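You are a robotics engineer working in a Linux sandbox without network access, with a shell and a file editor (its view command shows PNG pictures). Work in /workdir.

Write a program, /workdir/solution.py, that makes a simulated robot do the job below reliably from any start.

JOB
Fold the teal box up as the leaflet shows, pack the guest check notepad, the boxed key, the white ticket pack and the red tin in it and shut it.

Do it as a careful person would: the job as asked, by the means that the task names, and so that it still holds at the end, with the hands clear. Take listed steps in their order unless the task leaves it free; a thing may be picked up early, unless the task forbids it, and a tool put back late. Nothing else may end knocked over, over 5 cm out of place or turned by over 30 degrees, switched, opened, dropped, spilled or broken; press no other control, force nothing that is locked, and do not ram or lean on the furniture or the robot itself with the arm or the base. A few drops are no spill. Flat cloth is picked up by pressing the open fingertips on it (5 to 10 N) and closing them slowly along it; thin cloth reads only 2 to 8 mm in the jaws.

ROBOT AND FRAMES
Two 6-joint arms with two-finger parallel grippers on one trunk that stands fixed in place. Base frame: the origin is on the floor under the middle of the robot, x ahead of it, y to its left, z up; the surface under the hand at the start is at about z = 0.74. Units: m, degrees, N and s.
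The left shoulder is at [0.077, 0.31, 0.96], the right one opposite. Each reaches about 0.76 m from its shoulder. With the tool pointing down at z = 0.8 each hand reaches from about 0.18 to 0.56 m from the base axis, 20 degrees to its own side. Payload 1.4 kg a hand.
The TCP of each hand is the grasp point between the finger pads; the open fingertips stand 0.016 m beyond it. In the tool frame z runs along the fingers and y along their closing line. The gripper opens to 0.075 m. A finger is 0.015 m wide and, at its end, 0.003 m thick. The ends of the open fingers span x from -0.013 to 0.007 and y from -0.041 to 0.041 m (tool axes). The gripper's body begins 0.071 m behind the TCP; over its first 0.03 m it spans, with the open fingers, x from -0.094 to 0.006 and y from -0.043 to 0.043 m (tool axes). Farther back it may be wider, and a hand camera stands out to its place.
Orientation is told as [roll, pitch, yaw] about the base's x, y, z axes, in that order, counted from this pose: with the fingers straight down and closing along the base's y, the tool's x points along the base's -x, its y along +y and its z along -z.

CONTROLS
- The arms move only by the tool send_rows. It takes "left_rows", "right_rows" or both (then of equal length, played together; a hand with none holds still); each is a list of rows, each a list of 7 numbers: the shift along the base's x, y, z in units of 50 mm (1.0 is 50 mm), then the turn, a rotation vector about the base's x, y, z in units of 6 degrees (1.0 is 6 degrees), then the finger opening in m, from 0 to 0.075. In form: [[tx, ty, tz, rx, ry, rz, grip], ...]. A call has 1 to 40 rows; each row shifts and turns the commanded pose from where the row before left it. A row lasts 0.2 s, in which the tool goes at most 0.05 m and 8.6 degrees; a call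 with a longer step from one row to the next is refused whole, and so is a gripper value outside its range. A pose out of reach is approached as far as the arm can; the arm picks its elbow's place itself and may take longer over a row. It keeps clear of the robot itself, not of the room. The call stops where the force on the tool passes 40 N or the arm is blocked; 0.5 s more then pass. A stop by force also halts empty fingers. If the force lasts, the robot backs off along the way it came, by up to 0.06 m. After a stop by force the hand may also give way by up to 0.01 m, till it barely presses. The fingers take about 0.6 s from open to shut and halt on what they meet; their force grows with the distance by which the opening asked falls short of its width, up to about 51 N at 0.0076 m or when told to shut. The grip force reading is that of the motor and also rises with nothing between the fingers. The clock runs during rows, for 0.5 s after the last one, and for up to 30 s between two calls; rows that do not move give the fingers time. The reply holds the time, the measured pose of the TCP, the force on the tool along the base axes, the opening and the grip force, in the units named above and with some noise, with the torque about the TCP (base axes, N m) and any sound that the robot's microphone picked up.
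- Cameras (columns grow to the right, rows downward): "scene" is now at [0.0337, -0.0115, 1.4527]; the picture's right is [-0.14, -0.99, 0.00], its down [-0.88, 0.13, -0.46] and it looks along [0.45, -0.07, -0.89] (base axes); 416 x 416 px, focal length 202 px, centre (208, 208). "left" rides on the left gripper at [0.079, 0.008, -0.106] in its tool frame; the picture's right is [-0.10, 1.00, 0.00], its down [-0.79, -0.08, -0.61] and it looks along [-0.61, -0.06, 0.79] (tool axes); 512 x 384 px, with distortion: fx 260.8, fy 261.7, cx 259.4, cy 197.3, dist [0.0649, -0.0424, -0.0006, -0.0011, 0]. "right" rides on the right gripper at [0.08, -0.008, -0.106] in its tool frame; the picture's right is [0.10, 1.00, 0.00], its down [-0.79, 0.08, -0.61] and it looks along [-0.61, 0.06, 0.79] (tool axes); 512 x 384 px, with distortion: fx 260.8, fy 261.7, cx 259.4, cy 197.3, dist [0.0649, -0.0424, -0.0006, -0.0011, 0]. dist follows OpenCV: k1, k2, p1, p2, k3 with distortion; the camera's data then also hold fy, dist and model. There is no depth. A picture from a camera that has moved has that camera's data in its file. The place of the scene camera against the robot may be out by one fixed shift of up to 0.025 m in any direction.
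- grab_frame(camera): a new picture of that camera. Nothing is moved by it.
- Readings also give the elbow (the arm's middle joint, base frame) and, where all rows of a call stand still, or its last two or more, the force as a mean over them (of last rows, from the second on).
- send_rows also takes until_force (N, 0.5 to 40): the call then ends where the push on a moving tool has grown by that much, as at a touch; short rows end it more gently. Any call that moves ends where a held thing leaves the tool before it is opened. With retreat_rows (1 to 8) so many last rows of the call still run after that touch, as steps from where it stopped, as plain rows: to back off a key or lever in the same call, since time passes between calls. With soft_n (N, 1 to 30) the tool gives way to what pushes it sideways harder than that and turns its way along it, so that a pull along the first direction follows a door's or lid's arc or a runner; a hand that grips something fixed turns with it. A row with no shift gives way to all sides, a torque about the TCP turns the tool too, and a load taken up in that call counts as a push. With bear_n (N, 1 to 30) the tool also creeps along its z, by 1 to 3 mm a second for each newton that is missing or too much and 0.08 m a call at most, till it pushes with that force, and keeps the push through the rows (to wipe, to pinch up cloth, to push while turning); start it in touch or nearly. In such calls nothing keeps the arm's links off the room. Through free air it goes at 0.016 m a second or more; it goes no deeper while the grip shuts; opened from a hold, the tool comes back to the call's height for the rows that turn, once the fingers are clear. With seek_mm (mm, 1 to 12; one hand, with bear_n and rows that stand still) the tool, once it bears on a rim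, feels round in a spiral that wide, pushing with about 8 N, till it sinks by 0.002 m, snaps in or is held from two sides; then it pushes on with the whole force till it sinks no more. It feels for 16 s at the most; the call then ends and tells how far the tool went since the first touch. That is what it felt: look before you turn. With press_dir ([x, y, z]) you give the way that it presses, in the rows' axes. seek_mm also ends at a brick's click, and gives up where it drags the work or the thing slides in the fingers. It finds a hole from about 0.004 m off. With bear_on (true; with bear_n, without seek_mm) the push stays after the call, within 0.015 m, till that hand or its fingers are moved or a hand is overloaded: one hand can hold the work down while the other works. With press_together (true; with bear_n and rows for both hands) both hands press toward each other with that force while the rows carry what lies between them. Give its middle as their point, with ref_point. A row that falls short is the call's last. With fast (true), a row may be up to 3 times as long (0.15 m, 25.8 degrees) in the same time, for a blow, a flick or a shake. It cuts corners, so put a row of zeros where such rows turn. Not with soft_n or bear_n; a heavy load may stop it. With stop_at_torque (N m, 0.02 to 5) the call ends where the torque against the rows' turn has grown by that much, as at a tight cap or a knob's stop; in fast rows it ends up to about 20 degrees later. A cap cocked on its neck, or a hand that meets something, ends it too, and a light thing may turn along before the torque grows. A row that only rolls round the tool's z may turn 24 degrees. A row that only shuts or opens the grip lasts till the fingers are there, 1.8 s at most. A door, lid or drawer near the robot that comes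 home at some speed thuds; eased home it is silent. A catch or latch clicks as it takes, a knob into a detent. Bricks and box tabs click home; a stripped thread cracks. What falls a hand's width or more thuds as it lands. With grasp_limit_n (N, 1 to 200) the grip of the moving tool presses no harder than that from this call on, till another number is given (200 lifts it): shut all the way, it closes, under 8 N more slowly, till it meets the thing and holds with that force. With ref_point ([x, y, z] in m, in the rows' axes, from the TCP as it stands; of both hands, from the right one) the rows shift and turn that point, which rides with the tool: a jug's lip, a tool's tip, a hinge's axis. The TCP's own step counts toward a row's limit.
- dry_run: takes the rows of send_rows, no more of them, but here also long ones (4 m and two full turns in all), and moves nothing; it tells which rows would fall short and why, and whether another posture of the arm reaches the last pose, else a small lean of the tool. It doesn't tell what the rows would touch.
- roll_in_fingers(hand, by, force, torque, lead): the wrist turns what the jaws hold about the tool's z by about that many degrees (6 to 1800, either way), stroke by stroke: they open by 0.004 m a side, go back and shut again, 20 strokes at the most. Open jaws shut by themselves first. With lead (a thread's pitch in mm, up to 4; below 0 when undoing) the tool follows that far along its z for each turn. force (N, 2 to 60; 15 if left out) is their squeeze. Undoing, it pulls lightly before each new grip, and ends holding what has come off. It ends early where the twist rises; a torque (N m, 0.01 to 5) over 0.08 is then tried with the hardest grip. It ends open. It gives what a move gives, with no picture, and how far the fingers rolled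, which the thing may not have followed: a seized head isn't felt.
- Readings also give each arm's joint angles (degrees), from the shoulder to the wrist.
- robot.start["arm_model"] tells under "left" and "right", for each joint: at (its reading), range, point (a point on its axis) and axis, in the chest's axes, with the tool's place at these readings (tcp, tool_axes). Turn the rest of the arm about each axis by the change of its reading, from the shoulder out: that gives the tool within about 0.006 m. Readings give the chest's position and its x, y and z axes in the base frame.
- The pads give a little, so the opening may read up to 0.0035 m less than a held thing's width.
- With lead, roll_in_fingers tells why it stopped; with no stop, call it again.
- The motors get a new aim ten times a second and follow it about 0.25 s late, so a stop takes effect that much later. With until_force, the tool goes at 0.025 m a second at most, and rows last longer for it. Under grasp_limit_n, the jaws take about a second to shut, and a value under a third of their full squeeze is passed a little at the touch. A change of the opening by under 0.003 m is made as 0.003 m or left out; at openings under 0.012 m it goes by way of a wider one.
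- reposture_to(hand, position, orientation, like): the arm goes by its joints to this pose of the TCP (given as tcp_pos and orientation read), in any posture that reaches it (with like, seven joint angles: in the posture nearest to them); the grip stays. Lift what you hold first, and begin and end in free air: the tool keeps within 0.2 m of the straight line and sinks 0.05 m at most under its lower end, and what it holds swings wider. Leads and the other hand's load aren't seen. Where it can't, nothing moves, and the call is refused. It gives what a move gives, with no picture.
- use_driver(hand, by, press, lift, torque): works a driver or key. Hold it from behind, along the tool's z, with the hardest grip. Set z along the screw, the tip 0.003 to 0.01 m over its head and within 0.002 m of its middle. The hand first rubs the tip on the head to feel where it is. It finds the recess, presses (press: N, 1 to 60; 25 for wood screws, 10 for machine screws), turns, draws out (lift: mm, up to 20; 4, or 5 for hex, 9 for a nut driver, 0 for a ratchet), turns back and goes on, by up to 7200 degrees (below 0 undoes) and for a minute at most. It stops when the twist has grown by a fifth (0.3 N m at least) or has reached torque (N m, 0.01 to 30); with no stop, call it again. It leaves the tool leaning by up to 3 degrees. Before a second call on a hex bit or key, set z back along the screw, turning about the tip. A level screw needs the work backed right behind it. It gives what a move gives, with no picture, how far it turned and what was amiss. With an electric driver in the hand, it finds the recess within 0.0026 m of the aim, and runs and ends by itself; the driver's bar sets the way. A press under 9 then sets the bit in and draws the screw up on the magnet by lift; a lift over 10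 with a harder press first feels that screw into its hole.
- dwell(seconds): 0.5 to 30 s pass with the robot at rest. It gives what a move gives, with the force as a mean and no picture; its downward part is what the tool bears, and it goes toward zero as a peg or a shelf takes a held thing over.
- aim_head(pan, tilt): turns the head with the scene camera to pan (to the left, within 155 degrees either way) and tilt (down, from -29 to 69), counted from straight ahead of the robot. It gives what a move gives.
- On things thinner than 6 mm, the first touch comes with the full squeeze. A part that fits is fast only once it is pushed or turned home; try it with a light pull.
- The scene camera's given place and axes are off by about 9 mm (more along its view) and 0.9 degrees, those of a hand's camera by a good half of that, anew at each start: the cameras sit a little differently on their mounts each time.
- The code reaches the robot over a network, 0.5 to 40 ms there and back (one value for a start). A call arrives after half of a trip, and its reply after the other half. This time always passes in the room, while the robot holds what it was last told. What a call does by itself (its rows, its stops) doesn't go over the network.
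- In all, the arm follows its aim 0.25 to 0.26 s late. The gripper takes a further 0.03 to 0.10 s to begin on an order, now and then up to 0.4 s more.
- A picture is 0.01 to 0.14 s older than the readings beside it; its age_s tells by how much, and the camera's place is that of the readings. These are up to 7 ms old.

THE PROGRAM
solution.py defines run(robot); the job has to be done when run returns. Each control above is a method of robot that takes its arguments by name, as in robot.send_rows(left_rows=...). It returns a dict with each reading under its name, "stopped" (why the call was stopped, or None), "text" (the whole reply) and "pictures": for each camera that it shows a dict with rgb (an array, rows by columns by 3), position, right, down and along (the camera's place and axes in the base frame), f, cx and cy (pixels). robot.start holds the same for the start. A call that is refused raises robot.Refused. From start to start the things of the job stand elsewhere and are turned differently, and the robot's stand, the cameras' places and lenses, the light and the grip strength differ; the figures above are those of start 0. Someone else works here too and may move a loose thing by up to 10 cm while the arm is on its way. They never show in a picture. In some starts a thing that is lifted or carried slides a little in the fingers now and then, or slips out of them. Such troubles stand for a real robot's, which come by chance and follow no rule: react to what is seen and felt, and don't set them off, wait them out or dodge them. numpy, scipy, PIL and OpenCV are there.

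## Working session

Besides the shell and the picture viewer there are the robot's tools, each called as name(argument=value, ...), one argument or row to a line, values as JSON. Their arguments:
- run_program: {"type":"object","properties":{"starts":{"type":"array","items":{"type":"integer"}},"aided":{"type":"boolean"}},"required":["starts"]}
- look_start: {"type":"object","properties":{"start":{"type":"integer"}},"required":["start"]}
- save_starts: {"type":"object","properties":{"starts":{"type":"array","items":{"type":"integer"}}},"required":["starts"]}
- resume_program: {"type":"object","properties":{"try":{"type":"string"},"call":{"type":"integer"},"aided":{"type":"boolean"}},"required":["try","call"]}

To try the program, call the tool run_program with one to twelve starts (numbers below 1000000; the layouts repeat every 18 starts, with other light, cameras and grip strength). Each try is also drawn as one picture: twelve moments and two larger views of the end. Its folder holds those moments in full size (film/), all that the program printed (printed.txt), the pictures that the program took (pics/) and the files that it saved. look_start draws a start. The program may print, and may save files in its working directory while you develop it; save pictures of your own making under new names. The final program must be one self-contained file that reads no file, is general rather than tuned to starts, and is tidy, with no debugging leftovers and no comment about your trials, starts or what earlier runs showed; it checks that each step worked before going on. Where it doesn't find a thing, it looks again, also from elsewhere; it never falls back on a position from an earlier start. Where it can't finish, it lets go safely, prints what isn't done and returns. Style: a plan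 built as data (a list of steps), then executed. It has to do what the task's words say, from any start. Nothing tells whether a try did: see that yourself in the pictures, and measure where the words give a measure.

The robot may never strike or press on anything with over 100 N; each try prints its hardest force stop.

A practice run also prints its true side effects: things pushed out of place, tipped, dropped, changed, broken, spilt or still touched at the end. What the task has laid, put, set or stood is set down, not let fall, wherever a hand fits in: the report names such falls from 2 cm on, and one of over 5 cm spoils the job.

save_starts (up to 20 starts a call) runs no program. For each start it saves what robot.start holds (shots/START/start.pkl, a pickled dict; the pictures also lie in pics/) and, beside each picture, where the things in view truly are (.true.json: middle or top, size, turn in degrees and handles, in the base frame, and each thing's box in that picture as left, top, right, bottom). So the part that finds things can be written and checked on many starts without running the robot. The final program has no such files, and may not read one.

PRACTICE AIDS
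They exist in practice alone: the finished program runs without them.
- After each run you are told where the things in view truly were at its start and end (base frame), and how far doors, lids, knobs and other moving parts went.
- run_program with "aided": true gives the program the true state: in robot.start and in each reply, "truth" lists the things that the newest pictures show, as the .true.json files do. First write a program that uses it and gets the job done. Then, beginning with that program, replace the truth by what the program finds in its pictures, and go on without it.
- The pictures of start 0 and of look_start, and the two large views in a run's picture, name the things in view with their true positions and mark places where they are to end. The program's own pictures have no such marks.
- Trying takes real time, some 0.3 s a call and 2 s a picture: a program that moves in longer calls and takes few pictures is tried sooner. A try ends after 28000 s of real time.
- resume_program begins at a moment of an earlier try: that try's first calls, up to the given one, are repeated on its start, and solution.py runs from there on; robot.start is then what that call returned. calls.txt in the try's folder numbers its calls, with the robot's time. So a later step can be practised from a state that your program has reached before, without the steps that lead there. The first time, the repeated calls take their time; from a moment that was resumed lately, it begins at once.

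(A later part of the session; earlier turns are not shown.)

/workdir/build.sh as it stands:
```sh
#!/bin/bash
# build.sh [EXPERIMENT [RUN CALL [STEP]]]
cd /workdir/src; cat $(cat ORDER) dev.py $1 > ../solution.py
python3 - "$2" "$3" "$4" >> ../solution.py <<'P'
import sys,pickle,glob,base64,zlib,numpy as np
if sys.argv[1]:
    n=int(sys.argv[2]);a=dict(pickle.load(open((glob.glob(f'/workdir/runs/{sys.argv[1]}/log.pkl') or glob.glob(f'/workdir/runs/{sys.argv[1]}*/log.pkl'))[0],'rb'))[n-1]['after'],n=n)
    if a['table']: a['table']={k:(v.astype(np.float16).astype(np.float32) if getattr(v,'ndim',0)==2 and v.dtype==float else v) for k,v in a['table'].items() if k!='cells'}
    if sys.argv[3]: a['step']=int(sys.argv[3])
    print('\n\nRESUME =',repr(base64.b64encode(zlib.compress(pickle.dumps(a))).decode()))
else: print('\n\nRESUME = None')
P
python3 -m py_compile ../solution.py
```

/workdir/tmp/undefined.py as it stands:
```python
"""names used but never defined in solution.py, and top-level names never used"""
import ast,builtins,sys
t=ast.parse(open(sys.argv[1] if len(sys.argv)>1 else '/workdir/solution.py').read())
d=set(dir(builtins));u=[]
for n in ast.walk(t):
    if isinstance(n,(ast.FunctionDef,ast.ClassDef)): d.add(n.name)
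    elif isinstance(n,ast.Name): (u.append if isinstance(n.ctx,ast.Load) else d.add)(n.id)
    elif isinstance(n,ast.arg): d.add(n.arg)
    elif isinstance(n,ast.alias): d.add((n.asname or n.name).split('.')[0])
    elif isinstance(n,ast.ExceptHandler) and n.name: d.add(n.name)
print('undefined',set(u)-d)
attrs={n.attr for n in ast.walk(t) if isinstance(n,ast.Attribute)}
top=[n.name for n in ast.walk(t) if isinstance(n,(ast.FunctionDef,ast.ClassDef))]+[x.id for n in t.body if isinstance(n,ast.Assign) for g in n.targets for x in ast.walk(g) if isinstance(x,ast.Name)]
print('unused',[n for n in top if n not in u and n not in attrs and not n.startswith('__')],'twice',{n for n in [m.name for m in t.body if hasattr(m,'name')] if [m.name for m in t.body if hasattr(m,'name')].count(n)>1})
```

```bash
cd /workdir; ./build.sh ""; python3 tmp/undefined.py; cat src/kin.py src/body.py src/cam.py src/box.py
```

```text
undefined set()
unused ['run', 'run'] twice {'run'}
import contextlib
import functools
import itertools
import re

import numpy as np
import cv2
from scipy import ndimage
from scipy.optimize import least_squares
from scipy.spatial import ConvexHull
from scipy.spatial.transform import Rotation as Rot

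HANDS = ('left', 'right')
SIDE = {'left': 1.0, 'right': -1.0}
DOWN = np.diag([-1.0, 1.0, -1.0])
EX, EY, EZ = np.eye(3)
TABLE = 0.74


def unit(v):
    v = np.asarray(v, float)
    return v / np.linalg.norm(v)


def rot(axis, deg):
    return Rot.from_rotvec(unit(axis) * np.radians(deg)).as_matrix()


def frame(R=None, p=(0, 0, 0)):
    T = np.eye(4)
    if R is not None:
        T[:3, :3] = R
    T[:3, 3] = p
    return T


def inv(T):
    return frame(T[:3, :3].T, -T[:3, :3].T @ T[:3, 3])


def apply(T, pts):
    return np.asarray(pts, float) @ T[:3, :3].T + T[:3, 3]


def apply_all(frames, pts):
    """Each of the points in each of the frames."""
    return pts @ np.swapaxes(frames[..., :3, :3], -1, -2) + frames[..., None, :3, 3]


def about(axis, point, deg):
    R = rot(axis, deg)
    return frame(R, np.asarray(point) - R @ point)


def shifted(T, d):
    return frame(T[:3, :3], T[:3, 3] + d)


def turn_between(A, B):
    return np.degrees(Rot.from_matrix(B[:3, :3] @ A[:3, :3].T).as_rotvec())


def blend(A, B, s):
    R = Rot.from_rotvec(np.radians(turn_between(A, B)) * s).as_matrix() @ A[:3, :3]
    return frame(R, A[:3, 3] + s * (B[:3, 3] - A[:3, 3]))


def axes(z, x):
    """Tool axes with the fingers along z and the camera side toward x."""
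    z = unit(z)
    x = unit(np.asarray(x, float) - z * np.dot(x, z))
    return np.column_stack([x, np.cross(z, x), z])


# Arm geometry with the joints, counted from the elbow-square posture, at zero.
UPPER, FORE, WRIST, TCP_FROM_WRIST = 0.264, np.array([0.245, 0.06]), 0.074, np.array([0.044, 0, 0.1663])
REACH = .5145
Q_ZERO = np.array([0, 0, 90, 90, 90, 0.0])
Q_RANGE = np.array([[-148, 173], [-88, 118], [22, 175], [-88, 88], [2, 178], [-118, 118.0]])


def joint_lines(hand):
    s = SIDE[hand]
    points = np.array([[.06, .3 * s, .92], [.08, .3 * s, .96], [.08, .3 * s, 1.224],
                       [.325, .3 * s, 1.284], [.325, .3 * s, 1.21], [.325, .3 * s, 1.21]])
    return points, np.array([-s * EZ, EY, EY, EY, s * EX, s * EZ])


def link_frames(hand, q):
    T, out = np.eye(4), []
    for p, a, d in zip(*joint_lines(hand), np.asarray(q) - Q_ZERO):
        T = T @ about(a, p, d)
        out.append(T)
    return out


def forward(hand, q):
    """Tool poses for joint angles."""
    s = SIDE[hand]
    pan, upper, bend, wrist, roll, spin = np.moveaxis(np.radians(q - Q_ZERO), -1, 0)
    pan, fore, pitch = -s * pan, upper + bend, upper + bend + wrist
    r = .02 + UPPER * np.sin(upper) + FORE[0] * np.cos(fore) + FORE[1] * np.sin(fore) - WRIST * np.sin(pitch)
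    z = .96 + UPPER * np.cos(upper) - FORE[0] * np.sin(fore) + FORE[1] * np.cos(fore) - WRIST * np.cos(pitch)
    T = np.zeros((*np.shape(r), 4, 4)) + frame(DOWN)
    for (i, j), angle in (((0, 1), s * spin), ((1, 2), s * roll), ((2, 0), pitch), ((0, 1), pan)):
        cos, sin = np.cos(angle)[..., None], np.sin(angle)[..., None]
        T[..., i, :], T[..., j, :] = cos * T[..., i, :] - sin * T[..., j, :], sin * T[..., i, :] + cos * T[..., j, :]
    T[..., :3, 3] = np.stack([.06 + r * np.cos(pan), .3 * s + r * np.sin(pan), z], -1) + T[..., :3, :3] @ TCP_FROM_WRIST
    return T


def inverse(hand, T, reach=np.inf):
    """Joint angles for tool poses, in degrees, with the wrist drawn in to a reach from the shoulder.
    Beyond what the arm spans the elbow is given as more than straight."""
    s = SIDE[hand]
    x, y, z = np.moveaxis(T[..., :3, 3] - T[..., :3, :3] @ TCP_FROM_WRIST - [.06, .3 * s, .96], -1, 0)
    pan = np.arctan2(y, x)
    M = np.moveaxis(T[..., :3, :3] @ DOWN, (-2, -1), (0, 1))
    ahead, across = np.cos(pan) * M[0] + np.sin(pan) * M[1], np.cos(pan) * M[1] - np.sin(pan) * M[0]
    pitch, roll, spin = np.arctan2(ahead[2], M[2, 2]), -np.arcsin(np.clip(across[2], -1, 1)), np.arctan2(across[0], across[1])
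    r, z = np.hypot(x, y) - 0.02 + WRIST * np.sin(pitch), z + WRIST * np.cos(pitch)
    d, fore = np.minimum(np.hypot(r, z), reach), np.hypot(*FORE)
    upper = np.arctan2(r, z) - np.arccos(np.clip((UPPER ** 2 + d * d - fore ** 2) / (2 * UPPER * d), -1, 1))
    bend = np.arccos(np.clip((d * d - UPPER ** 2 - fore ** 2) / (2 * UPPER * fore), -1, 1)) - np.arctan2(*FORE)
    bend = bend - 10 * np.maximum(d - UPPER - fore, 0)
    return np.degrees(np.stack([-s * pan, upper, bend, pitch - upper - bend, s * roll, s * spin], -1)) + Q_ZERO


def sag(q):
    """By how many degrees the arm's weight bends its joints beyond what the motors read."""
    upper, _, pitch = np.moveaxis(np.radians(np.cumsum((q - Q_ZERO)[..., 1:4], -1)), -1, 0)
    return np.multiply.outer(np.sin(upper), [0, .84, 0, 0, 0, 0]) - np.multiply.outer(np.sin(pitch), [0, 0, 0, 1.1, 0, 0]) + [0, -.9, .5, 0, 0, 0]


def level(x, y, yaw):
    """A frame that lies on the table."""
    return frame(rot(EZ, yaw), [x, y, TABLE])


def yaw_of(T):
    return np.degrees(np.arctan2(T[1, 0], T[0, 0]))


OPEN, TIP = 0.075, 0.016
FINGER_PARTS = 8
STIFFNESS = np.array([80, 80, 80, 10, 10, 10.0])


def tip_pose(R, point, y=0.0):
    """The tool pose that has the end of the fingers, y off their middle, at a point."""
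    return frame(R, np.asarray(point) - R @ np.array([0, y, TIP]))


def block(xs, ys, zs):
    return np.array([[x, y, z] for x in xs for y in ys for z in zs])


def loaded(hand, T, force, spot=(0, 0, TIP)):
    """The pose to ask for so that the soft arm, standing at T, presses there with a spot of its hand."""
    q = inverse(hand, T)
    nudged = apply_all(forward(hand, q + np.vstack([np.zeros(6), .01 * np.eye(6)])), np.array([spot]))[:, 0]
    give = np.degrees((nudged[1:] - nudged[0]) @ force / np.radians(.01) / STIFFNESS)
    depth = np.linalg.norm((nudged[1:] - nudged[0]).T @ give / .01)
    return forward(hand, q + give / max(1, abs(give).max() / 11, depth / .08)) @ inv(forward(hand, q)) @ T


BEAM = block((-.1, .175), (-.45, .45), (.79, .887))
HAND_EXTREMES = np.vstack([[.084, 0, -.122], block((-.005,), (-.043, .043), (-.016,)),
                           block((-.086, 0), (-.055, .055), (-.06,)), block((-.041,), (-.018, .018), (-.171,))])


def off_trunk(hand, T):
    """By how many millimetres the hand keeps off the beam that carries the arms, and off its own shoulder."""
    x, y, z = np.moveaxis(apply_all(T, HAND_EXTREMES), -1, 0)
    return 1000 * np.minimum(np.maximum(x - .182, z - .887), np.maximum(np.hypot(x - .06, y - .3 * SIDE[hand]) - .088, z - 1.03)).min(-1)


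def joint_room(hand, q, spare):
    """By how many degrees joint angles keep within the arm's limits, or by how many millimetres beyond a spare off the robot itself."""
    limits = np.minimum(q - Q_RANGE[:, 0], Q_RANGE[:, 1] - q).min(-1)
    return np.min([limits, 77 - q[..., 0], 197 - q[..., 2] - abs(q[..., 3]), off_trunk(hand, forward(hand, q)) - spare], 0)


def hand_parts(gap):
    """Corners of the convex parts of a hand, in its tool frame."""
    slices = [(.016, -.005, .003), (0, -.016, .0045), (-.025, -.041, .012), (-.05, -.062, .026), (-.069, -.062, .026)]
    fingers = [np.vstack([block((x, .007), (s * gap / 2, s * (gap / 2 + thick)), (z,)) for z, x, thick in pair])
               for s in (-1, 1) for pair in zip(slices, slices[1:])]
    return fingers + [block((-.094, .007), (-.045, .045), (-.069, -.10)), block((-.08, -.008), (-.036, .036), (-.10, -.2)),
                      block((-.01, .075), (-.012, .012), (-.11, -.135)), block((.062, .102), (-.03, .03), (-.095, -.135))]


def arm_parts(hand, q, gap):
    """Corners of the convex parts of a whole arm, in the base frame."""
    links, (points, _) = link_frames(hand, q), joint_lines(hand)
    shoulder, elbow, wrist, _, hub = (apply(links[j], points[j]) for j in (1, 2, 3, 4, 5))
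    motor = apply(links[3], points[4] + [.07, 0, 0])
    ball = np.vstack([np.eye(3), -np.eye(3), block((-.6, .6), (-.6, .6), (-.6, .6))])
    rods = [np.vstack([a + ball * r, b + ball * r])
            for a, b, r in ((shoulder, elbow, .055), (elbow, wrist, .06), (wrist, hub, .05), (hub, motor, .045))]
    return [apply(forward(hand, q), part) for part in hand_parts(gap)] + rods


HAND_OUTLINE = np.vstack([block((0,), (-.04, .04), (TIP,)), block((-.094, .007), (-.045, .045), (-.069,)),
                          block((.102,), (-.03, .03), (-.095, -.135)), block((-.08,), (-.036, .036), (-.2,))])


@functools.lru_cache(None)
def hand_faces(gap):
    return [ConvexHull(part).equations for part in hand_parts(gap)]


def hand_clearance(T, gap, points):
    """About how far the hand keeps from a cloud of points, up to three centimetres."""
    P = apply(inv(T), points)
    P = P[np.linalg.norm(P - [0, 0, -.09], axis=1) < .17]
    return min((P @ E[:, :3].T + E[:, 3]).max(1).min(initial=.03) for E in hand_faces(round(gap, 3)))


def clear_of(points, poses, gap):
    """By how many millimetres the hand keeps off the points, and its body off the table, in all these poses."""
    return 1000 * min(min(hand_clearance(T, gap, points), apply(T, HAND_OUTLINE[2:])[:, 2].min() - TABLE - .012) for T in poses)


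def arms_apart(left_poses, right_poses):
    """For each pose of the left hand, by about how many millimetres that arm keeps off the right one in all its poses."""
    points = np.array([np.vstack(arm_parts('left', q, 0)) for q in inverse('left', np.array(left_poses))])
    faces = [ConvexHull(part).equations for q in inverse('right', np.array(right_poses)) for part in arm_parts('right', q, 0)[FINGER_PARTS:]]
    return 1000 * np.min([(points @ E[:, :3].T + E[:, 3]).max(2).min(1) for E in faces], 0)


class View:
    """A picture with its lens, the place of its camera and the pixels that the arms leave free."""

    def __init__(self, pic):
        self.rgb = np.ascontiguousarray(pic['rgb'])
        self.f = np.array([pic['f'], pic.get('fy') or pic['f']], float)
        self.c = np.array([pic['cx'], pic['cy']], float) - 0.5
        self.dist = np.zeros(5) if pic.get('dist') is None else np.array(pic['dist'], float)
        R = np.column_stack([pic['right'], pic['down'], pic['along']])
        self.T = frame(Rot.from_matrix(R).as_matrix(), pic['position'])
        self.free = np.zeros(self.rgb.shape[:2], np.uint8)
        self.free[2:-2, 2:-2] = 1
        self.smooth = cv2.GaussianBlur(self.rgb.astype(np.float32), (0, 0), 0.7)
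        r, g, b = np.moveaxis(self.smooth, 2, 0)
        self.teal = (g + b - 2 * r) / (r + g + b + 20)
        self.light = np.log(g + 10)

    def pixels(self, P):
        """Pixels of points given in the camera's own axes."""
        z = np.maximum(P[..., 2], 1e-3)
        x, y = np.clip(P[..., 0] / z, -30, 30), np.clip(P[..., 1] / z, -30, 30)
        k1, k2, p1, p2, k3 = self.dist
        r2 = np.minimum(x * x + y * y, 2.0)
        g = 1 + r2 * (k1 + r2 * (k2 + r2 * k3))
        u = np.stack([x * g + 2 * p1 * x * y + p2 * (r2 + 2 * x * x), y * g + p1 * (r2 + 2 * y * y) + 2 * p2 * x * y], -1)
        return np.where(P[..., 2:] > 1e-3, u * self.f + self.c, -1e4)

    def project(self, pts):
        return self.pixels(apply(inv(self.T), pts))

    def covered(self, parts, margin):
        """The pixels that convex bodies cover."""
        mask = np.zeros_like(self.free)
        for part in parts:
            P = apply(inv(self.T), part)
            near, far = P[P[:, 2] <= .02], P[P[:, 2] > .02]
            if len(far):
                cuts = [a + (b - a) * (.02 - a[2]) / (b[2] - a[2]) for a in near for b in far]
                hull = cv2.convexHull(self.pixels(np.vstack([far, *cuts])).astype(np.int32))
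                cv2.fillConvexPoly(mask, hull, 1)
                cv2.polylines(mask, [hull], True, 1, 2 * margin)
        return mask


def sample(image, uv):
    uv = uv.astype(np.float32)
    return cv2.remap(image, uv[..., 0], uv[..., 1], cv2.INTER_LINEAR)


def grid(T, xs, ys):
    """Points of a frame's plane: rows along its x, columns along its y."""
    X, Y = np.meshgrid(xs, ys, indexing='ij')
    return apply(T, np.stack([X, Y, 0 * X], -1))


# The box, in its own frame: origin under the middle of the floor panel, y toward the lid, z up.
CARD = 0.002
HX, HY, WALL = 0.101, 0.0745, 0.055
EAR_Y, EAR_END = 0.0722, 0.1313
LID_Y, LID_END, LID_X = 0.1297, 0.2716, 0.0973
TOP_Y, INNER_Y, INNER_END = -0.1296, -0.134, -0.1873
WING_X, FLAP_END = 0.1455, 0.3195


def _panels():
    """name: (parent, point on the crease, axis of the crease, outline as it lies flat)."""
    def strip(x0, y0, x1, y1):
        return [(-x0, y0), (x0, y0), (x1, y1), (-x1, y1)]
    P = {'floor': (None, (0, 0), EZ, strip(HX, -HY, HX, HY)),
         'front': ('floor', (0, -HY), -EX, strip(HX, -HY, HX, TOP_Y)),
         'top': ('front', (0, TOP_Y), -EX, strip(.099, TOP_Y, .099, INNER_Y)),
         'inner': ('top', (0, INNER_Y), -EX, strip(.0985, INNER_Y, .0955, INNER_END)),
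         'back': ('floor', (0, HY), EX, strip(HX, HY, HX, LID_Y)),
         'lid': ('back', (0, LID_Y), EX, strip(LID_X, LID_Y, LID_X, LID_END)),
         'flap': ('lid', (0, LID_END), EX, strip(.094, LID_END, .081, FLAP_END))}
    wing = [(LID_X, .1335), (.1135, .1405), (.126, .1535), (.137, .170), (WING_X, .189), (WING_X, .2487), (LID_X, .2675)]
    ear = [(.1035, EAR_Y), (.1545, EAR_Y), (.1545, .113), (.144, EAR_END), (.1035, EAR_END)]
    for s, n in ((-1, '-'), (1, '+')):
        P['side' + n] = ('floor', (s * HX, 0), -s * EY, [(s * HX, -EAR_Y), (s * .156, -EAR_Y), (s * .156, EAR_Y), (s * HX, EAR_Y)])
        P['wing' + n] = ('lid', (s * LID_X, 0), -s * EY, [(s * x, y) for x, y in wing])
        for t, e in ((-1, 'front ear'), (1, 'back ear')):
            P[e + n] = ('side' + n, (0, t * EAR_Y), t * EX, [(s * x, t * y) for x, y in ear])
    return {name: (parent, np.array([*point, CARD / 2]), axis, np.array(outline))
            for name, (parent, point, axis, outline) in P.items()}


PANELS = _panels()
NAMES = list(PANELS)


def carried_by(name):
    """The creases between a panel and the floor."""
    return [] if name == 'floor' else [name] + carried_by(PANELS[name][0])


def depth_inside(outline, xy):
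    """How far points lie inside a convex outline; below zero outside it."""
    along = np.roll(outline, -1, 0) - outline
    inward = np.column_stack([-along[:, 1], along[:, 0]]) / np.linalg.norm(along, axis=1)[:, None]
    inward *= np.sign(np.dot(outline.mean(0) - outline[0], inward[0]))
    return (xy @ inward.T - (outline * inward).sum(1)).min(-1)


class Box:
    """Where the box lies and how far each of its creases is bent."""

    def __init__(self, T, angles=None):
        self.T = T
        self.angles = dict.fromkeys(NAMES[1:], 0.0) if angles is None else dict(angles)
        self.frames = {'floor': T}
        for name, (parent, point, axis, _) in list(PANELS.items())[1:]:
            self.frames[name] = self.frames[parent] @ about(axis, point, self.angles[name])

    def bent(self, angles):
        return Box(self.T, {**self.angles, **angles})

    def at(self, T):
        return Box(T, self.angles)

    def corners(self, name):
        outline = PANELS[name][3]
        return apply(self.frames[name], np.column_stack([outline, np.full(len(outline), CARD / 2)]))

    def hides(self, eye, pts, slack=0.004):
        """Which points have card between them and the eye."""
        hidden = np.zeros(len(pts), bool)
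        far = np.linalg.norm(pts - eye, axis=1)
        for name, F in self.frames.items():
            e, P = apply(inv(F), eye), apply(inv(F), pts)
            s = (CARD / 2 - e[2]) / (P[:, 2] - e[2] + 1e-12)
            hidden |= (s > 0) & ((1 - s) * far > slack) & (depth_inside(PANELS[name][3], e[:2] + s[:, None] * (P - e)[:, :2]) > 0)
        return hidden
```

```bash
cd /workdir; cat src/fit.py src/table.py src/rig.py
```

```text
def _rim():
    """Points along the outlines of the panels: panel, place, outward normal, and whether it is a crease."""
    rows = []
    for k, (name, (_, _, _, outline)) in enumerate(PANELS.items()):
        for a, b in zip(outline, np.roll(outline, -1, 0)):
            count = int(np.linalg.norm(b - a) / .005)
            normal = unit([b[1] - a[1], a[0] - b[0]])
            normal *= np.sign(np.dot(a - outline.mean(0), normal))
            for p in a + np.outer((np.arange(count) + .5) / max(count, 1), b - a):
                beyond = [n for n in NAMES if depth_inside(PANELS[n][3], p + normal * .0005) > 0]
                if not beyond or beyond[0] == PANELS[name][0]:
                    rows.append((k, [*p, 0], [*normal, 0], bool(beyond)))
    return [np.array(column) for column in zip(*rows)]


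RIM_PANEL, RIM_POINT, RIM_NORMAL, RIM_CREASE = _rim()
RIM_MOVED = np.array([[n in carried_by(name) for n in NAMES[1:]] for name in NAMES])[RIM_PANEL]


def rim_points(box, names=NAMES, above=-1.0):
    """Where the rims of these panels are, as far as they are higher over the table than that."""
    F = np.array([box.frames[n] for n in NAMES])[RIM_PANEL]
    P = np.einsum('nij,nj->ni', F[:, :3, :3], RIM_POINT) + F[:, :3, 3]
    return P[np.isin(RIM_PANEL, [NAMES.index(n) for n in names]) & (P[:, 2] > TABLE + above)]


def rim_in_view(view, box):
    """The rim points that the picture should show: number, place, pixel, outward direction in the picture."""
    F = np.array([box.frames[n] for n in NAMES])[RIM_PANEL]
    eye, up = view.T[:3, 3], F[:, :3, 2]
    face = np.sign(((eye - F[:, :3, 3]) * up).sum(1))[:, None]
    P = np.einsum('nij,nj->ni', F[:, :3, :3], RIM_POINT) + F[:, :3, 3] + up * (1 + face) * CARD / 2
    N = np.einsum('nij,nj->ni', F[:, :3, :3], RIM_NORMAL)
    uv = view.project(P)
    level = np.array([0] + [abs(box.angles[n]) < 12 for n in NAMES[1:]], bool)[RIM_PANEL]
    k = np.flatnonzero((sample(view.free, uv[None])[0] > 0) & (~RIM_CREASE | (level & (face[:, 0] > 0))))
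    k = k[~box.hides(eye, P[k])]
    P, N, up, face, uv = P[k], N[k], up[k], face[k], uv[k]
    along = view.project(P + .001 * np.cross(N, up)) - uv
    out = np.column_stack([-along[:, 1], along[:, 0]]) / (np.linalg.norm(along, axis=1)[:, None] + 1e-9)
    cut_shows = ((eye - P) * N).sum(1)[:, None] > 0
    out *= np.sign(((view.project(P + .001 * (N - .5 * cut_shows * face * up)) - uv) * out).sum(1))[:, None]
    return k, P, uv, out


def profiles(image, uv, out, steps):
    """The picture along short lines across an edge, averaged a little along it."""
    S = uv[:, None] + out[:, None] * steps[:, None]
    along = np.column_stack([-out[:, 1], out[:, 0]])[:, None]
    return np.mean([sample(image, S + k * along).astype(np.float32) for k in (-1.2, 0, 1.2)], 0)


def peaks(response, steps, reach):
    """For each line the offset of its best peak near the middle, and the peak's height."""
    inner = response[:, 1:-1]
    is_peak = (inner >= response[:, :-2]) & (inner >= response[:, 2:]) & (abs(steps[1:-1]) <= reach)
    j = (np.minimum(inner, 4) * is_peak * np.exp(-(steps[1:-1] / reach) ** 2)).argmax(1) + 1
    n = np.arange(len(j))
    a, b, c = response[n, j - 1], response[n, j], response[n, j + 1]
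    return steps[j] + .5 * np.clip(.5 * (a - c) / (a - 2 * b + c - 1e-9), -.5, .5), b * is_peak[n, j - 1]


def rim_offsets(view, k, uv, out, reach):
    """By how many pixels the picture's edges lie outside the model's, and which were found."""
    steps = np.arange(-reach - 4, reach + 4.1, .5)
    teal, light, free = (profiles(image, uv, out, steps) for image in (view.teal, view.light, view.free))
    cut = -ndimage.gaussian_filter1d(teal, 2, order=1) / .012 * (ndimage.maximum_filter1d(teal, 11) > .22)
    crease = ndimage.gaussian_filter1d(light, 2.5, order=2) / .0012 * (ndimage.minimum_filter1d(teal, 13) > .15)
    response = np.where(RIM_CREASE[k, None], crease * (reach <= 5), cut) * (ndimage.minimum_filter1d(free, 7) > .9)
    offset, height = peaks(response, steps, reach)
    return offset, height > 1


def evidence(views, box, names=NAMES):
    """How well the pictures bear out the cut edges of these panels: an edge that is met counts for it, one that is not against."""
    total = 0.0
    for view in views:
        k, _, uv, out = rim_in_view(view, box)
        meant = np.isin(RIM_PANEL[k], [NAMES.index(n) for n in names]) & ~RIM_CREASE[k]
        if meant.any():
            offset, found = rim_offsets(view, k[meant], uv[meant], out[meant], 2.5)
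            total += np.sum(found * np.exp(-(offset / 2.5) ** 2) - .3)
    return total


def gauged(views, box, name, angles, lead):
    """The box with a crease at that one of these angles which the pictures bear out best, if it leads the present one by so much."""
    carried = [n for n in NAMES if name in carried_by(n)]
    scores = ndimage.gaussian_filter1d([evidence(views, box.bent({name: angle}), carried) for angle in angles], .7)
    return box.bent({name: angles[scores.argmax()]}) if scores.max() > max(evidence(views, box, carried) + lead, 4) else box


def twist(x):
    return frame(Rot.from_rotvec(x[3:6]).as_matrix(), x[:3])


def untwist(T):
    return np.r_[T[:3, 3], Rot.from_matrix(T[:3, :3]).as_rotvec()]


def rim_slopes(view, box, k, P, uv, out):
    """How the rim points move across their edges with the box's pose and with each crease."""
    G = np.stack([((view.project(P + 1e-4 * e) - uv) * out).sum(1) / 1e-4 for e in np.eye(3)], 1)
    R = box.T[:3, :3]
    bends = [(np.cross(box.frames[n][:3, :3] @ PANELS[n][2], P - apply(box.frames[n], PANELS[n][1])) * G).sum(1) for n in NAMES[1:]]
    return np.hstack([G @ R, np.cross(P - box.T[:3, 3], G) @ R, np.column_stack(bends) * RIM_MOVED[k]])


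def fit_box(views, start, pose_sigma, angle_sigma, reaches):
    """Draws the model onto the edges in the pictures. Gives it, the share of its rim that was met, and the information."""
    sigma = np.r_[pose_sigma[:3], np.radians(pose_sigma[3:]), np.radians([angle_sigma.get(n, .01) for n in NAMES[1:]])]
    x, box, share, info = np.zeros(len(sigma)), start, 0.0, np.zeros((len(sigma),) * 2)
    for reach in reaches:
        slopes, offsets, expected = [], [], 0
        for view in views:
            k, P, uv, out = rim_in_view(view, box)
            if len(k) > 3:
                offset, found = rim_offsets(view, k, uv, out, reach)
                slopes.append(rim_slopes(view, box, k, P, uv, out)[found])
                offsets.append(offset[found])
                expected += np.sum(~RIM_CREASE[k] | found)
        if not slopes:
            return start, 0.0, 0 * info
        J, r, step = np.vstack(slopes), np.concatenate(offsets), 0 * x
        for scale in np.maximum(reach * np.array([.5, .3, .2, .15]), .5):
            weight = 1 / (scale ** 2 + (r - J @ step) ** 2) ** 2 * scale ** 2 / 4
            info = J.T @ (J * weight[:, None])
            step = np.linalg.solve(info + np.diag(sigma ** -2), J.T @ (weight * r) - x / sigma ** 2)
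        x += step
        box = Box(start.T @ twist(x), {n: start.angles[n] + d for n, d in zip(NAMES[1:], np.degrees(x[6:]))})
        share = np.sum(abs(r - J @ step) < 1.2) / max(expected, 40)
    return box, share, info


def place_by_outline(view, box, turns, span, cell=0.004):
    """Lays the box's outline over the teal patch in the picture, as both fall on the table."""
    n, m = int((span + .42) / cell), int(.42 / cell)
    middle, eye = np.array([*box.T[:2, 3], TABLE + CARD]), view.T[:3, 3]
    steps = np.arange(-n, n + 1) * cell
    uv = view.project(grid(frame(None, middle), steps, steps))
    votes = np.clip((sample(view.teal, uv) - .2) * 10, -1, 1) * sample(view.free, uv)
    best = (-np.inf, box)
    for turn in turns:
        turned = box.at(about(EZ, middle, turn) @ box.T)
        shape = np.zeros((2 * m + 1,) * 2, np.uint8)
        for name in NAMES:
            P = turned.corners(name) - eye
            P = eye + P * (middle[2] - eye[2]) / np.minimum(P[:, 2:], -.02) - middle
            cv2.fillConvexPoly(shape, np.round((P[:, 1::-1] / cell + m) * 8).astype(np.int32), 1, shift=3)
        match = cv2.matchTemplate(votes.astype(np.float32), shape.astype(np.float32), cv2.TM_CCORR)
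        i, j = np.unravel_index(match.argmax(), match.shape)
        score = match[i, j] * cell ** 2
        if score > best[0]:
            best = (score, box.at(shifted(turned.T, np.array([i + m - n, j + m - n, 0]) * cell)))
    return best[1], best[0]


THICK = .016
NOTEPAD, KEY, TICKETS, TIN = 'guest check notepad', 'boxed key', 'white ticket pack', 'red tin'
SIZES = {NOTEPAD: (.108, .054), KEY: (.146, .038), TICKETS: (.064, .032), TIN: (.04, .04)}

# Colours as (brightness, red, blue) against the table's mat, on a log scale: the least and the most of each.
TONE_STEP = (.15, .035, .04)
LOOKS = {NOTEPAD: [((-.5, -.24, .16), (.7, -.07, .32)), ((.3, -.2, .1), (.7, -.03, .3))],
         KEY: [((-1.2, .08, -.12), (-.25, .2, .05)), ((-1.0, .1, -.4), (-.1, .22, -.1))],
         TICKETS: [((.05, .05, .01), (.7, .17, .11)), ((-.2, .12, .01), (.4, .28, .1))],
         TIN: [((-.9, .33, -.7), (.1, .95, .02))],
         'mat': [((-1.1, -.03, -.03), (.08, .025, .03))],
         'card': [((-1.5, -1.3, -.1), (.5, -.35, .2))],
         'wood': [((0, .14, -.4), (.6, .26, -.1))],
         'grey': [((-.3, -.03, .09), (.5, .04, .16)), ((-2.5, -.05, -.05), (-1.2, .05, .15))]}

# Colours that a thing takes on in a glare, though they are not its alone.
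GLARES = {NOTEPAD: [((0, -.12, .04), (.7, .08, .2))], TICKETS: [((.12, -.02, 0), (.7, .1, .16))],
          KEY: [((-1.3, .03, -.5), (0, .32, .06))], TIN: [((-.4, .17, -.7), (.5, .4, -.14))]}


def tones(rgb, mat):
    c = np.log((rgb + 8) / (mat + 8))
    return np.stack([c.mean(-1), c[..., 0] - c[..., 1], c[..., 2] - c[..., 1]], -1)


def unlike(tone, looks):
    """How far colours lie outside those of a kind of thing."""
    return np.min([np.linalg.norm((tone - np.clip(tone, *ends)) / TONE_STEP, axis=-1) for ends in looks], 0)


def sheen(brightness, cell):
    """How much brighter than the mat the surroundings of each cell are."""
    every = int(.012 / cell)
    return cv2.resize(np.maximum(ndimage.median_filter(brightness[::every, ::every], 13), 0), brightness.shape[::-1])


def mat_colour(views, box):
    """The commonest colour round the far part of the flat box."""
    P = grid(box.T, np.arange(-.22, .22, .008), np.arange(-.25, .38, .008)).reshape(-1, 3)
    depth = np.max([depth_inside(PANELS[n][3], apply(inv(box.T), P)[:, :2]) for n in NAMES], 0)
    P = P[None, (depth < -.015) & (depth > -.06) & (P[:, 0] > box.T[0, 3] - .04)]
    colours = np.vstack([sample(v.smooth, uv)[(sample(v.free, uv) > 0) & (sample(v.teal, uv) < .15)] for v in views for uv in [v.project(P)]])
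    tone = tones(colours, 0) / (.3, .04, .04)
    alike = np.linalg.norm(tone[::10, None] - tone, axis=2) < 1
    return np.median(colours[alike[alike.sum(1).argmax()]], 0)


def footprint(name, T, margin=0.0):
    length, width = np.array(SIZES[name]) / 2 + margin
    return apply(T, [(-length, -width, 0), (length, -width, 0), (length, width, 0), (-length, width, 0)])


def match_thing(view, mat, box, name, middle, span, cell, yaws, doubt):
    """The places, at the height of the middle and within a span of it, that look most like a thing, and how much so.
    The thing's top has to show its colours, and the table or the card has to show round its outline."""
    length, width = SIZES[name]
    sight = view.T[:3, 3] - middle
    foot = sight * (1, 1, 0) * THICK / sight[2]
    reach = int((np.hypot(length, width) / 2 + np.linalg.norm(foot) + .016) / cell)
    steps = np.arange(-int(span / cell) - reach, int(span / cell) + reach + 1) * cell
    P = grid(frame(None, middle + THICK * EZ), steps, steps)
    uv = view.project(P)
    blur = .002 / cell * (view.camera in HANDS)
    tone, free = tones(ndimage.gaussian_filter(sample(view.smooth, uv), (blur, blur, 0)), mat), sample(view.free, uv)
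    tone[..., 0] -= sheen(tone[..., 0] * free, cell)
    far = {kind: unlike(tone, looks) for kind, looks in LOOKS.items()}
    on_box = sample(view.covered([box.corners(n) for n in NAMES], 8), uv)
    ground = np.clip(2 - np.minimum(far['mat'], far['card'] + 2 * (on_box == 0)), 0, 1)
    votes = np.min([far[kind] for kind in LOOKS if kind != name], 0) - 1.5 * far[name]
    votes = np.clip(np.maximum(votes, .8 * np.minimum(far['mat'], 1) - unlike(tone, GLARES[name])), -1, 1) * free
    ground = ground * free - 2 * np.maximum(votes, 0)
    P = P[reach:-reach, reach:-reach] - THICK * EZ
    near = np.arange(-reach, reach + 1) * cell

    def match(yaw):
        x, y, _ = np.moveaxis([abs(grid(inv(frame(rot(EZ, yaw), share * foot)), near, near)) for share in (0, .5, 1)], -1, 0)
        outside = np.hypot(x, y) - width / 2 if name == TIN else np.maximum(x - length / 2, y - width / 2)
        face, ring = np.clip(.5 - outside[0] / cell, 0, 1), np.clip(.5 + (.006 - abs(outside.min(0) - .008)) / cell, 0, 1)
        return sum(cv2.matchTemplate(image.astype(np.float32), (mask / mask.sum()).astype(np.float32), cv2.TM_CCORR)
                   for image, mask in ((votes, face), (ground * .7, ring)))

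    scores = np.array([match(yaw) for yaw in yaws[:1 if name == TIN else None]]) - doubt(P)
    best = scores.max(0)
    tops = np.argwhere(best == ndimage.maximum_filter(best, int(.05 / cell)))
    return [(frame(rot(EZ, yaws[scores[:, i, j].argmax()]), P[i, j]), best[i, j]) for i, j in tops[np.argsort(-best[tuple(tops.T)])[:4]]]


def stands_out(view, mat, name, T):
    """How clearly a thing is set off from what lies round it, on the side where it is least so: from 0 to 1."""
    size, contrasts = np.array([*SIZES[name], 0]) / 2, [1]
    for out in (EX, EY, -EX, -EY):
        edge = size * (out + np.outer(np.linspace(-.5, .5, 9), np.cross(EZ, out)) * (.5 if name == TIN else 1))
        facing = np.dot(apply(inv(T), view.T[:3, 3]) - size * out, out) > 0
        uv = view.project(apply(T, [edge - .007 * out + THICK * EZ, edge + .008 * out + THICK * EZ * (not facing)]))
        free = sample(view.free, uv).all(0)
        if free.sum() > 3:
            inner, outer = np.median(tones(sample(view.smooth, uv), mat)[:, free], 1)
            contrasts.append(np.linalg.norm((inner - outer) / TONE_STEP))
    return min(contrasts)


def find_thing(view, mat, box, name, middle, span, doubt):
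    rough = match_thing(view, mat, box, name, middle, span, .003, range(0, 180, 6), doubt)
    fine = [match_thing(view, mat, box, name, T[:3, 3], .018, .0015, yaw_of(T) + np.arange(-8, 9, 2), doubt)[0]
            for T, score in rough if score > rough[0][1] - .7]
    return max(((T, score - .7 * (1 - stands_out(view, mat, name, T))) for T, score in fine), key=lambda find: find[1])


class Table:
    """The table top as one picture from above shows it: its edges, and what stands on it and has to be kept clear of.
    That is all that is neither mat nor part of the job: low at the front of the table, tall at its back."""
    CELL, CORNER, SHAPE = .005, np.array([0, -.95, TABLE]), (200, 310)

    def __init__(self, view, mat, box, things):
        self.cells = grid(frame(None, self.CORNER), *(np.arange(n) * self.CELL for n in self.SHAPE))
        uv = view.project(self.cells)
        colours = sample(view.smooth, uv)
        tone = tones(colours, mat)
        even = np.linalg.norm([ndimage.gaussian_gradient_magnitude(tone[..., k], .7) / most for k, most in enumerate((.05, .025, .025))], axis=0) < 1
        plain, shiny = (ndimage.binary_opening(even & mask & (sample(view.free, uv) > 0), np.ones((3, 3))) for mask in
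                        (unlike(tone, LOOKS['mat']) < 1, (unlike(tone * (0, 1, 1), LOOKS['mat']) < 1) | (colours.max(-1) > 245)))
        blank = self.distance([box.corners(n) for n in NAMES])
        ours = (blank < .015) | (self.distance([footprint(name, T) for name, T in things.items()]) < .025)
        reached = ndimage.binary_propagation(plain & (blank < .03), mask=plain | (ours & (blank > .015)))
        self.bare = ndimage.binary_propagation(plain & reached, mask=shiny)
        self.front = np.percentile(self.cells[self.bare, 0], .3) - .015
        self.left = np.percentile(self.cells[self.bare, 1], 99.7) + .015
        taken = ndimage.binary_opening(~ndimage.binary_dilation(self.bare) & ~ours & (self.inset(self.cells) > .025), np.ones((5, 5)))
        tall = taken & (self.cells[..., 0] > self.front + .33)
        self.clutter = ndimage.binary_opening(taken, np.ones((18, 18)))
        self.low, self.tall = ((ndimage.distance_transform_edt(~mask) - 1) * self.CELL for mask in (taken, tall))

    def distance(self, outlines):
        mask = np.ones(self.SHAPE, np.uint8)
        for outline in outlines:
            cv2.fillConvexPoly(mask, np.round((outline - self.CORNER)[:, 1::-1] / self.CELL).astype(np.int32), 0)
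        return ndimage.distance_transform_edt(mask) * self.CELL + mask.all()

    def read(self, field, points):
        i, j = np.moveaxis(np.clip((points - self.CORNER)[..., :2] / self.CELL + .5, 0, np.subtract(self.SHAPE, 1)).astype(int), -1, 0)
        return field[i, j]

    def inset(self, points):
        """How far points lie inside the near and the left edge."""
        return np.minimum(points[..., 0] - self.front, self.left - points[..., 1])

    def clearance(self, points):
        """How far points keep from the obstacles. The tall ones lean back a little."""
        height = points[..., 2] - TABLE
        return np.minimum(np.maximum(self.read(self.low, points), height - .05),
                          np.maximum(self.read(self.tall, points - .15 * height[..., None] * EX), height - .28))


class Failed(Exception):
    """A step that did not come off."""


class Rig:
    """The two arms and the cameras. Its poses are real ones: the motors' readings put right by the calibration."""

    def __init__(self, robot):
        self.robot = robot
        self.reply = robot.start
        self.table, self.head, self.clicks = None, None, 0
        self.forget_calibration()
        self.aim = {h: self.read_pose(h) for h in HANDS}
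        self.grip = {h: float(np.clip(self.gap(h), 0, OPEN)) for h in HANDS}

    def forget_calibration(self):
        self.offsets = {h: np.zeros(6) for h in HANDS}
        self.bases = {h: np.eye(4) for h in HANDS}
        self.mounts = {camera: np.eye(4) for camera in (*HANDS, 'scene')}

    def call(self, control, **arguments):
        try:
            self.reply = {**self.reply, 'stopped': None, 'heard': '', **getattr(self.robot, control)(**arguments)}
        except self.robot.Refused as refusal:
            raise Failed(f'{control} was refused: {refusal}') from None
        self.clicks += str(self.reply['heard']).count('click')
        return self.reply

    def gap(self, hand):
        return self.reply[hand + '_finger_gap']

    def force(self, hand):
        return np.array(self.reply[hand + '_contact_force'])

    def torque(self, hand):
        return np.array(self.reply[hand + '_wrist_torque'])

    def read_pose(self, hand):
        R = Rot.from_euler('xyz', self.reply[hand + '_orientation'], degrees=True).as_matrix()
        return frame(R @ DOWN, self.reply[hand + '_tcp_pos'])

    def to_real(self, hand, T):
        q = inverse(hand, T)
        return self.bases[hand] @ forward(hand, q + sag(q) + self.offsets[hand])

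    def motor_angles(self, hand, poses, reach=np.inf):
        q = inverse(hand, inv(self.bases[hand]) @ poses, reach) - self.offsets[hand]
        return q - sag(q)

    def to_motor(self, hand, T):
        """The pose to ask the motors for, held within their range."""
        return forward(hand, np.clip(self.motor_angles(hand, T, REACH), *(Q_RANGE + (1, -1)).T))

    def pose(self, hand):
        return self.to_real(hand, self.read_pose(hand))

    def target(self, hand):
        return self.to_real(hand, self.aim[hand])

    def joints(self, hand):
        return inverse(hand, self.pose(hand))

    def room(self, hand, poses, spare=0.0):
        """By how many degrees poses keep within the arm's range, or by how many millimetres off what stands on the table."""
        room = joint_room(hand, self.motor_angles(hand, poses), spare)
        if self.table is None:
            return room
        return np.minimum(room, 1000 * self.table.clearance(apply_all(poses, HAND_OUTLINE)).min(-1))

    def rows_to(self, stations, step, turn):
        """Cuts the way from the hands' aims through the stations into pieces of one row each."""
        last, rows = {h: self.aim[h] for h in stations[0]}, []
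        for station in stations:
            length = max(max(np.linalg.norm(T[:3, 3] - last[h][:3, 3]) / step, np.linalg.norm(turn_between(last[h], T)) / turn)
                         for h, (T, _) in station.items())
            pieces = max(int(np.ceil(length - 1e-6)), 1)
            rows += [{h: (blend(last[h], T, (k + 1) / pieces), gap) for h, (T, gap) in station.items()} for k in range(pieces)]
            last = {h: T for h, (T, _) in station.items()}
        return rows

    def send(self, rows, options):
        """Plays rows. Gives how many of them were begun."""
        arguments = {}
        for h in rows[0]:
            poses = [self.aim[h]] + [row[h][0] for row in rows]
            arguments[h + '_rows'] = [np.r_[(B - A)[:3, 3] / .05, turn_between(A, B) / 6, row[h][1]].tolist()
                                      for A, B, row in zip(poses, poses[1:], rows)]
        reply = self.call('send_rows', **arguments, **options)
        short = [h for h in rows[0] if f'{h} hand out of reach' in reply['text']]
        cause = reply['stopped'] or (reply['text'].partition('out of reach')[2] if short else '')
        done = min(int(re.search(r'row (\d+)|$', cause)[1] or len(rows)), len(rows))
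        for h, (T, gap) in rows[done - 1].items():
            self.aim[h], self.grip[h] = T, gap
        if reply['stopped']:
            self.aim = {h: self.read_pose(h) for h in HANDS}
        for h in rows[0] if reply['stopped'] else short:
            self.take_up(h, self.read_pose(h))
        self.reply['stopped'] = reply['stopped']
        return done

    def take_up(self, hand, T):
        """Rows only tell changes, and after a stop it is not known what they start from: this sets the hand's aim outright."""
        self.aim[hand] = T
        with contextlib.suppress(Failed):
            self.call('reposture_to', hand=hand, position=T[:3, 3].tolist(), like=self.reply[hand + '_joint angles'],
                      orientation=Rot.from_matrix(T[:3, :3] @ DOWN).as_euler('xyz', degrees=True).tolist())

    def move(self, paths, grip=None, step=0.04, turn=7.0, rest=0, **options):
        """Takes the hands through lists of poses, in step with each other. Tells whether they got to the end.

        A hand's grip is one opening, or one for each of its poses."""
        hands, count = {*paths, *(grip or {})}, max(map(len, paths.values()), default=1)
        ways = {h: [self.to_motor(h, T) for T in paths.get(h, ())] or [self.aim[h]] for h in HANDS}
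        gaps = {h: np.broadcast_to({**self.grip, **(grip or {})}[h], count) for h in HANDS}
        stations = [{h: (ways[h][min(i, len(ways[h]) - 1)], float(gaps[h][i])) for h in HANDS} for i in range(count)]
        rows = self.rows_to(stations + stations[-1:] * rest, step, turn)
        while rows:
            done = self.send([{h: row[h] for h in hands} for row in rows[:40]], options)
            stopped = self.reply['stopped']
            if stopped and 'left the tool' not in stopped:
                return False
            if stopped:
                hands, done = HANDS, min(done, len(rows) - 1)
            rows = rows[done:] and self.rows_to(rows[done:], step, turn)
        return True

    def make_up(self, hand, T):
        """Makes up for what the soft arm has stayed short of a pose, along the table."""
        for _ in range(2):
            miss = (T - self.pose(hand))[:3, 3] * (1, 1, 0)
            if np.linalg.norm(miss) > .002:
                self.move({hand: [shifted(self.target(hand), np.clip(.8 * miss, -.012, .012))]}, rest=1)

    def route(self, hand, T, height):
        """A way through free air: ease off whatever the hand presses on, straight up to a height, over by the joints, straight down."""
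        pressing = np.linalg.norm((self.target(hand) - self.pose(hand))[:3, 3]) > .015
        start = self.pose(hand) if pressing else self.target(hand)
        height = min(height, max(start[2, 3], T[2, 3])) if np.linalg.norm((T - start)[:2, 3]) < .04 else height
        up, down = ([shifted(end, EZ * rise) for rise in np.linspace(0, most, int(np.ceil(most / .045)) + 1)]
                    for end in (start, T) for most in [max(height - end[2, 3], 0)])
        a, b = (np.clip(inverse(hand, way[-1], REACH), *Q_RANGE.T) for way in (up, down))
        count = int(max(np.abs(b - a).max() / 7, np.linalg.norm(down[-1][:3, 3] - up[-1][:3, 3]) / .035)) + 1
        s = np.linspace(0, 1, count + 1)[1:, None]

        def over(reach_first):
            share = s + reach_first * s * (1 - s) * (-1, 1, 1, 1, -1, -1)
            return [shifted(P, EZ * max(height - P[2, 3], 0)) for q in a + (b - a) * share for P in [forward(hand, q)]]

        best = max(map(over, (0, 1, -1)), key=lambda way: self.room(hand, np.array(way[:-1])).min(initial=20) if count > 1 else 0)
        return [start] * 3 * int(pressing) + up[1:] + best[:-1] + down[::-1]

    def travel(self, targets, height=TABLE + .13, **options):
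        if not self.move({h: self.route(h, T, height) for h, T in targets.items()}, step=.048, turn=8.4, **options):
            raise Failed(f"an arm was stopped on its way: {self.reply['stopped']}")
        if any(np.linalg.norm((T - self.pose(h))[:3, 3]) > .04 for h, T in targets.items()):
            raise Failed('an arm did not get where it was sent')

    def park_pose(self, hand):
        return frame(rot(EZ, 30 * SIDE[hand]) @ DOWN, [.24, .45 * SIDE[hand], 1.0])

    def park(self, *hands):
        away = [h for h in hands if np.linalg.norm((self.target(h) - self.park_pose(h))[:3, 3]) > .03]
        if away:
            self.travel({h: self.park_pose(h) for h in away}, height=TABLE + .19)

    def aim_head(self, pan, tilt):
        if self.head != (pan, tilt):
            self.call('aim_head', pan=pan, tilt=tilt)
            self.head = (pan, tilt)

    def look(self, camera):
        view = View(self.call('grab_frame', camera=camera)['pictures'][camera])
        view.camera, view.told = camera, view.T
        view.tool = self.read_pose(camera) if camera in HANDS else None
        view.T = self.camera_pose(view)
        view.free &= 1 - view.covered([BEAM], 3)
        for hand in HANDS:
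            parts = arm_parts(hand, self.joints(hand), self.gap(hand))
            view.free &= 1 - view.covered(parts[:FINGER_PARTS + 1] if hand == camera else parts, 4 if camera == 'scene' else 7)
        return view

    def camera_pose(self, view):
        if view.tool is None:
            return view.told @ self.mounts['scene']
        return self.to_real(view.camera, view.tool) @ inv(view.tool) @ view.told @ self.mounts[view.camera]
```

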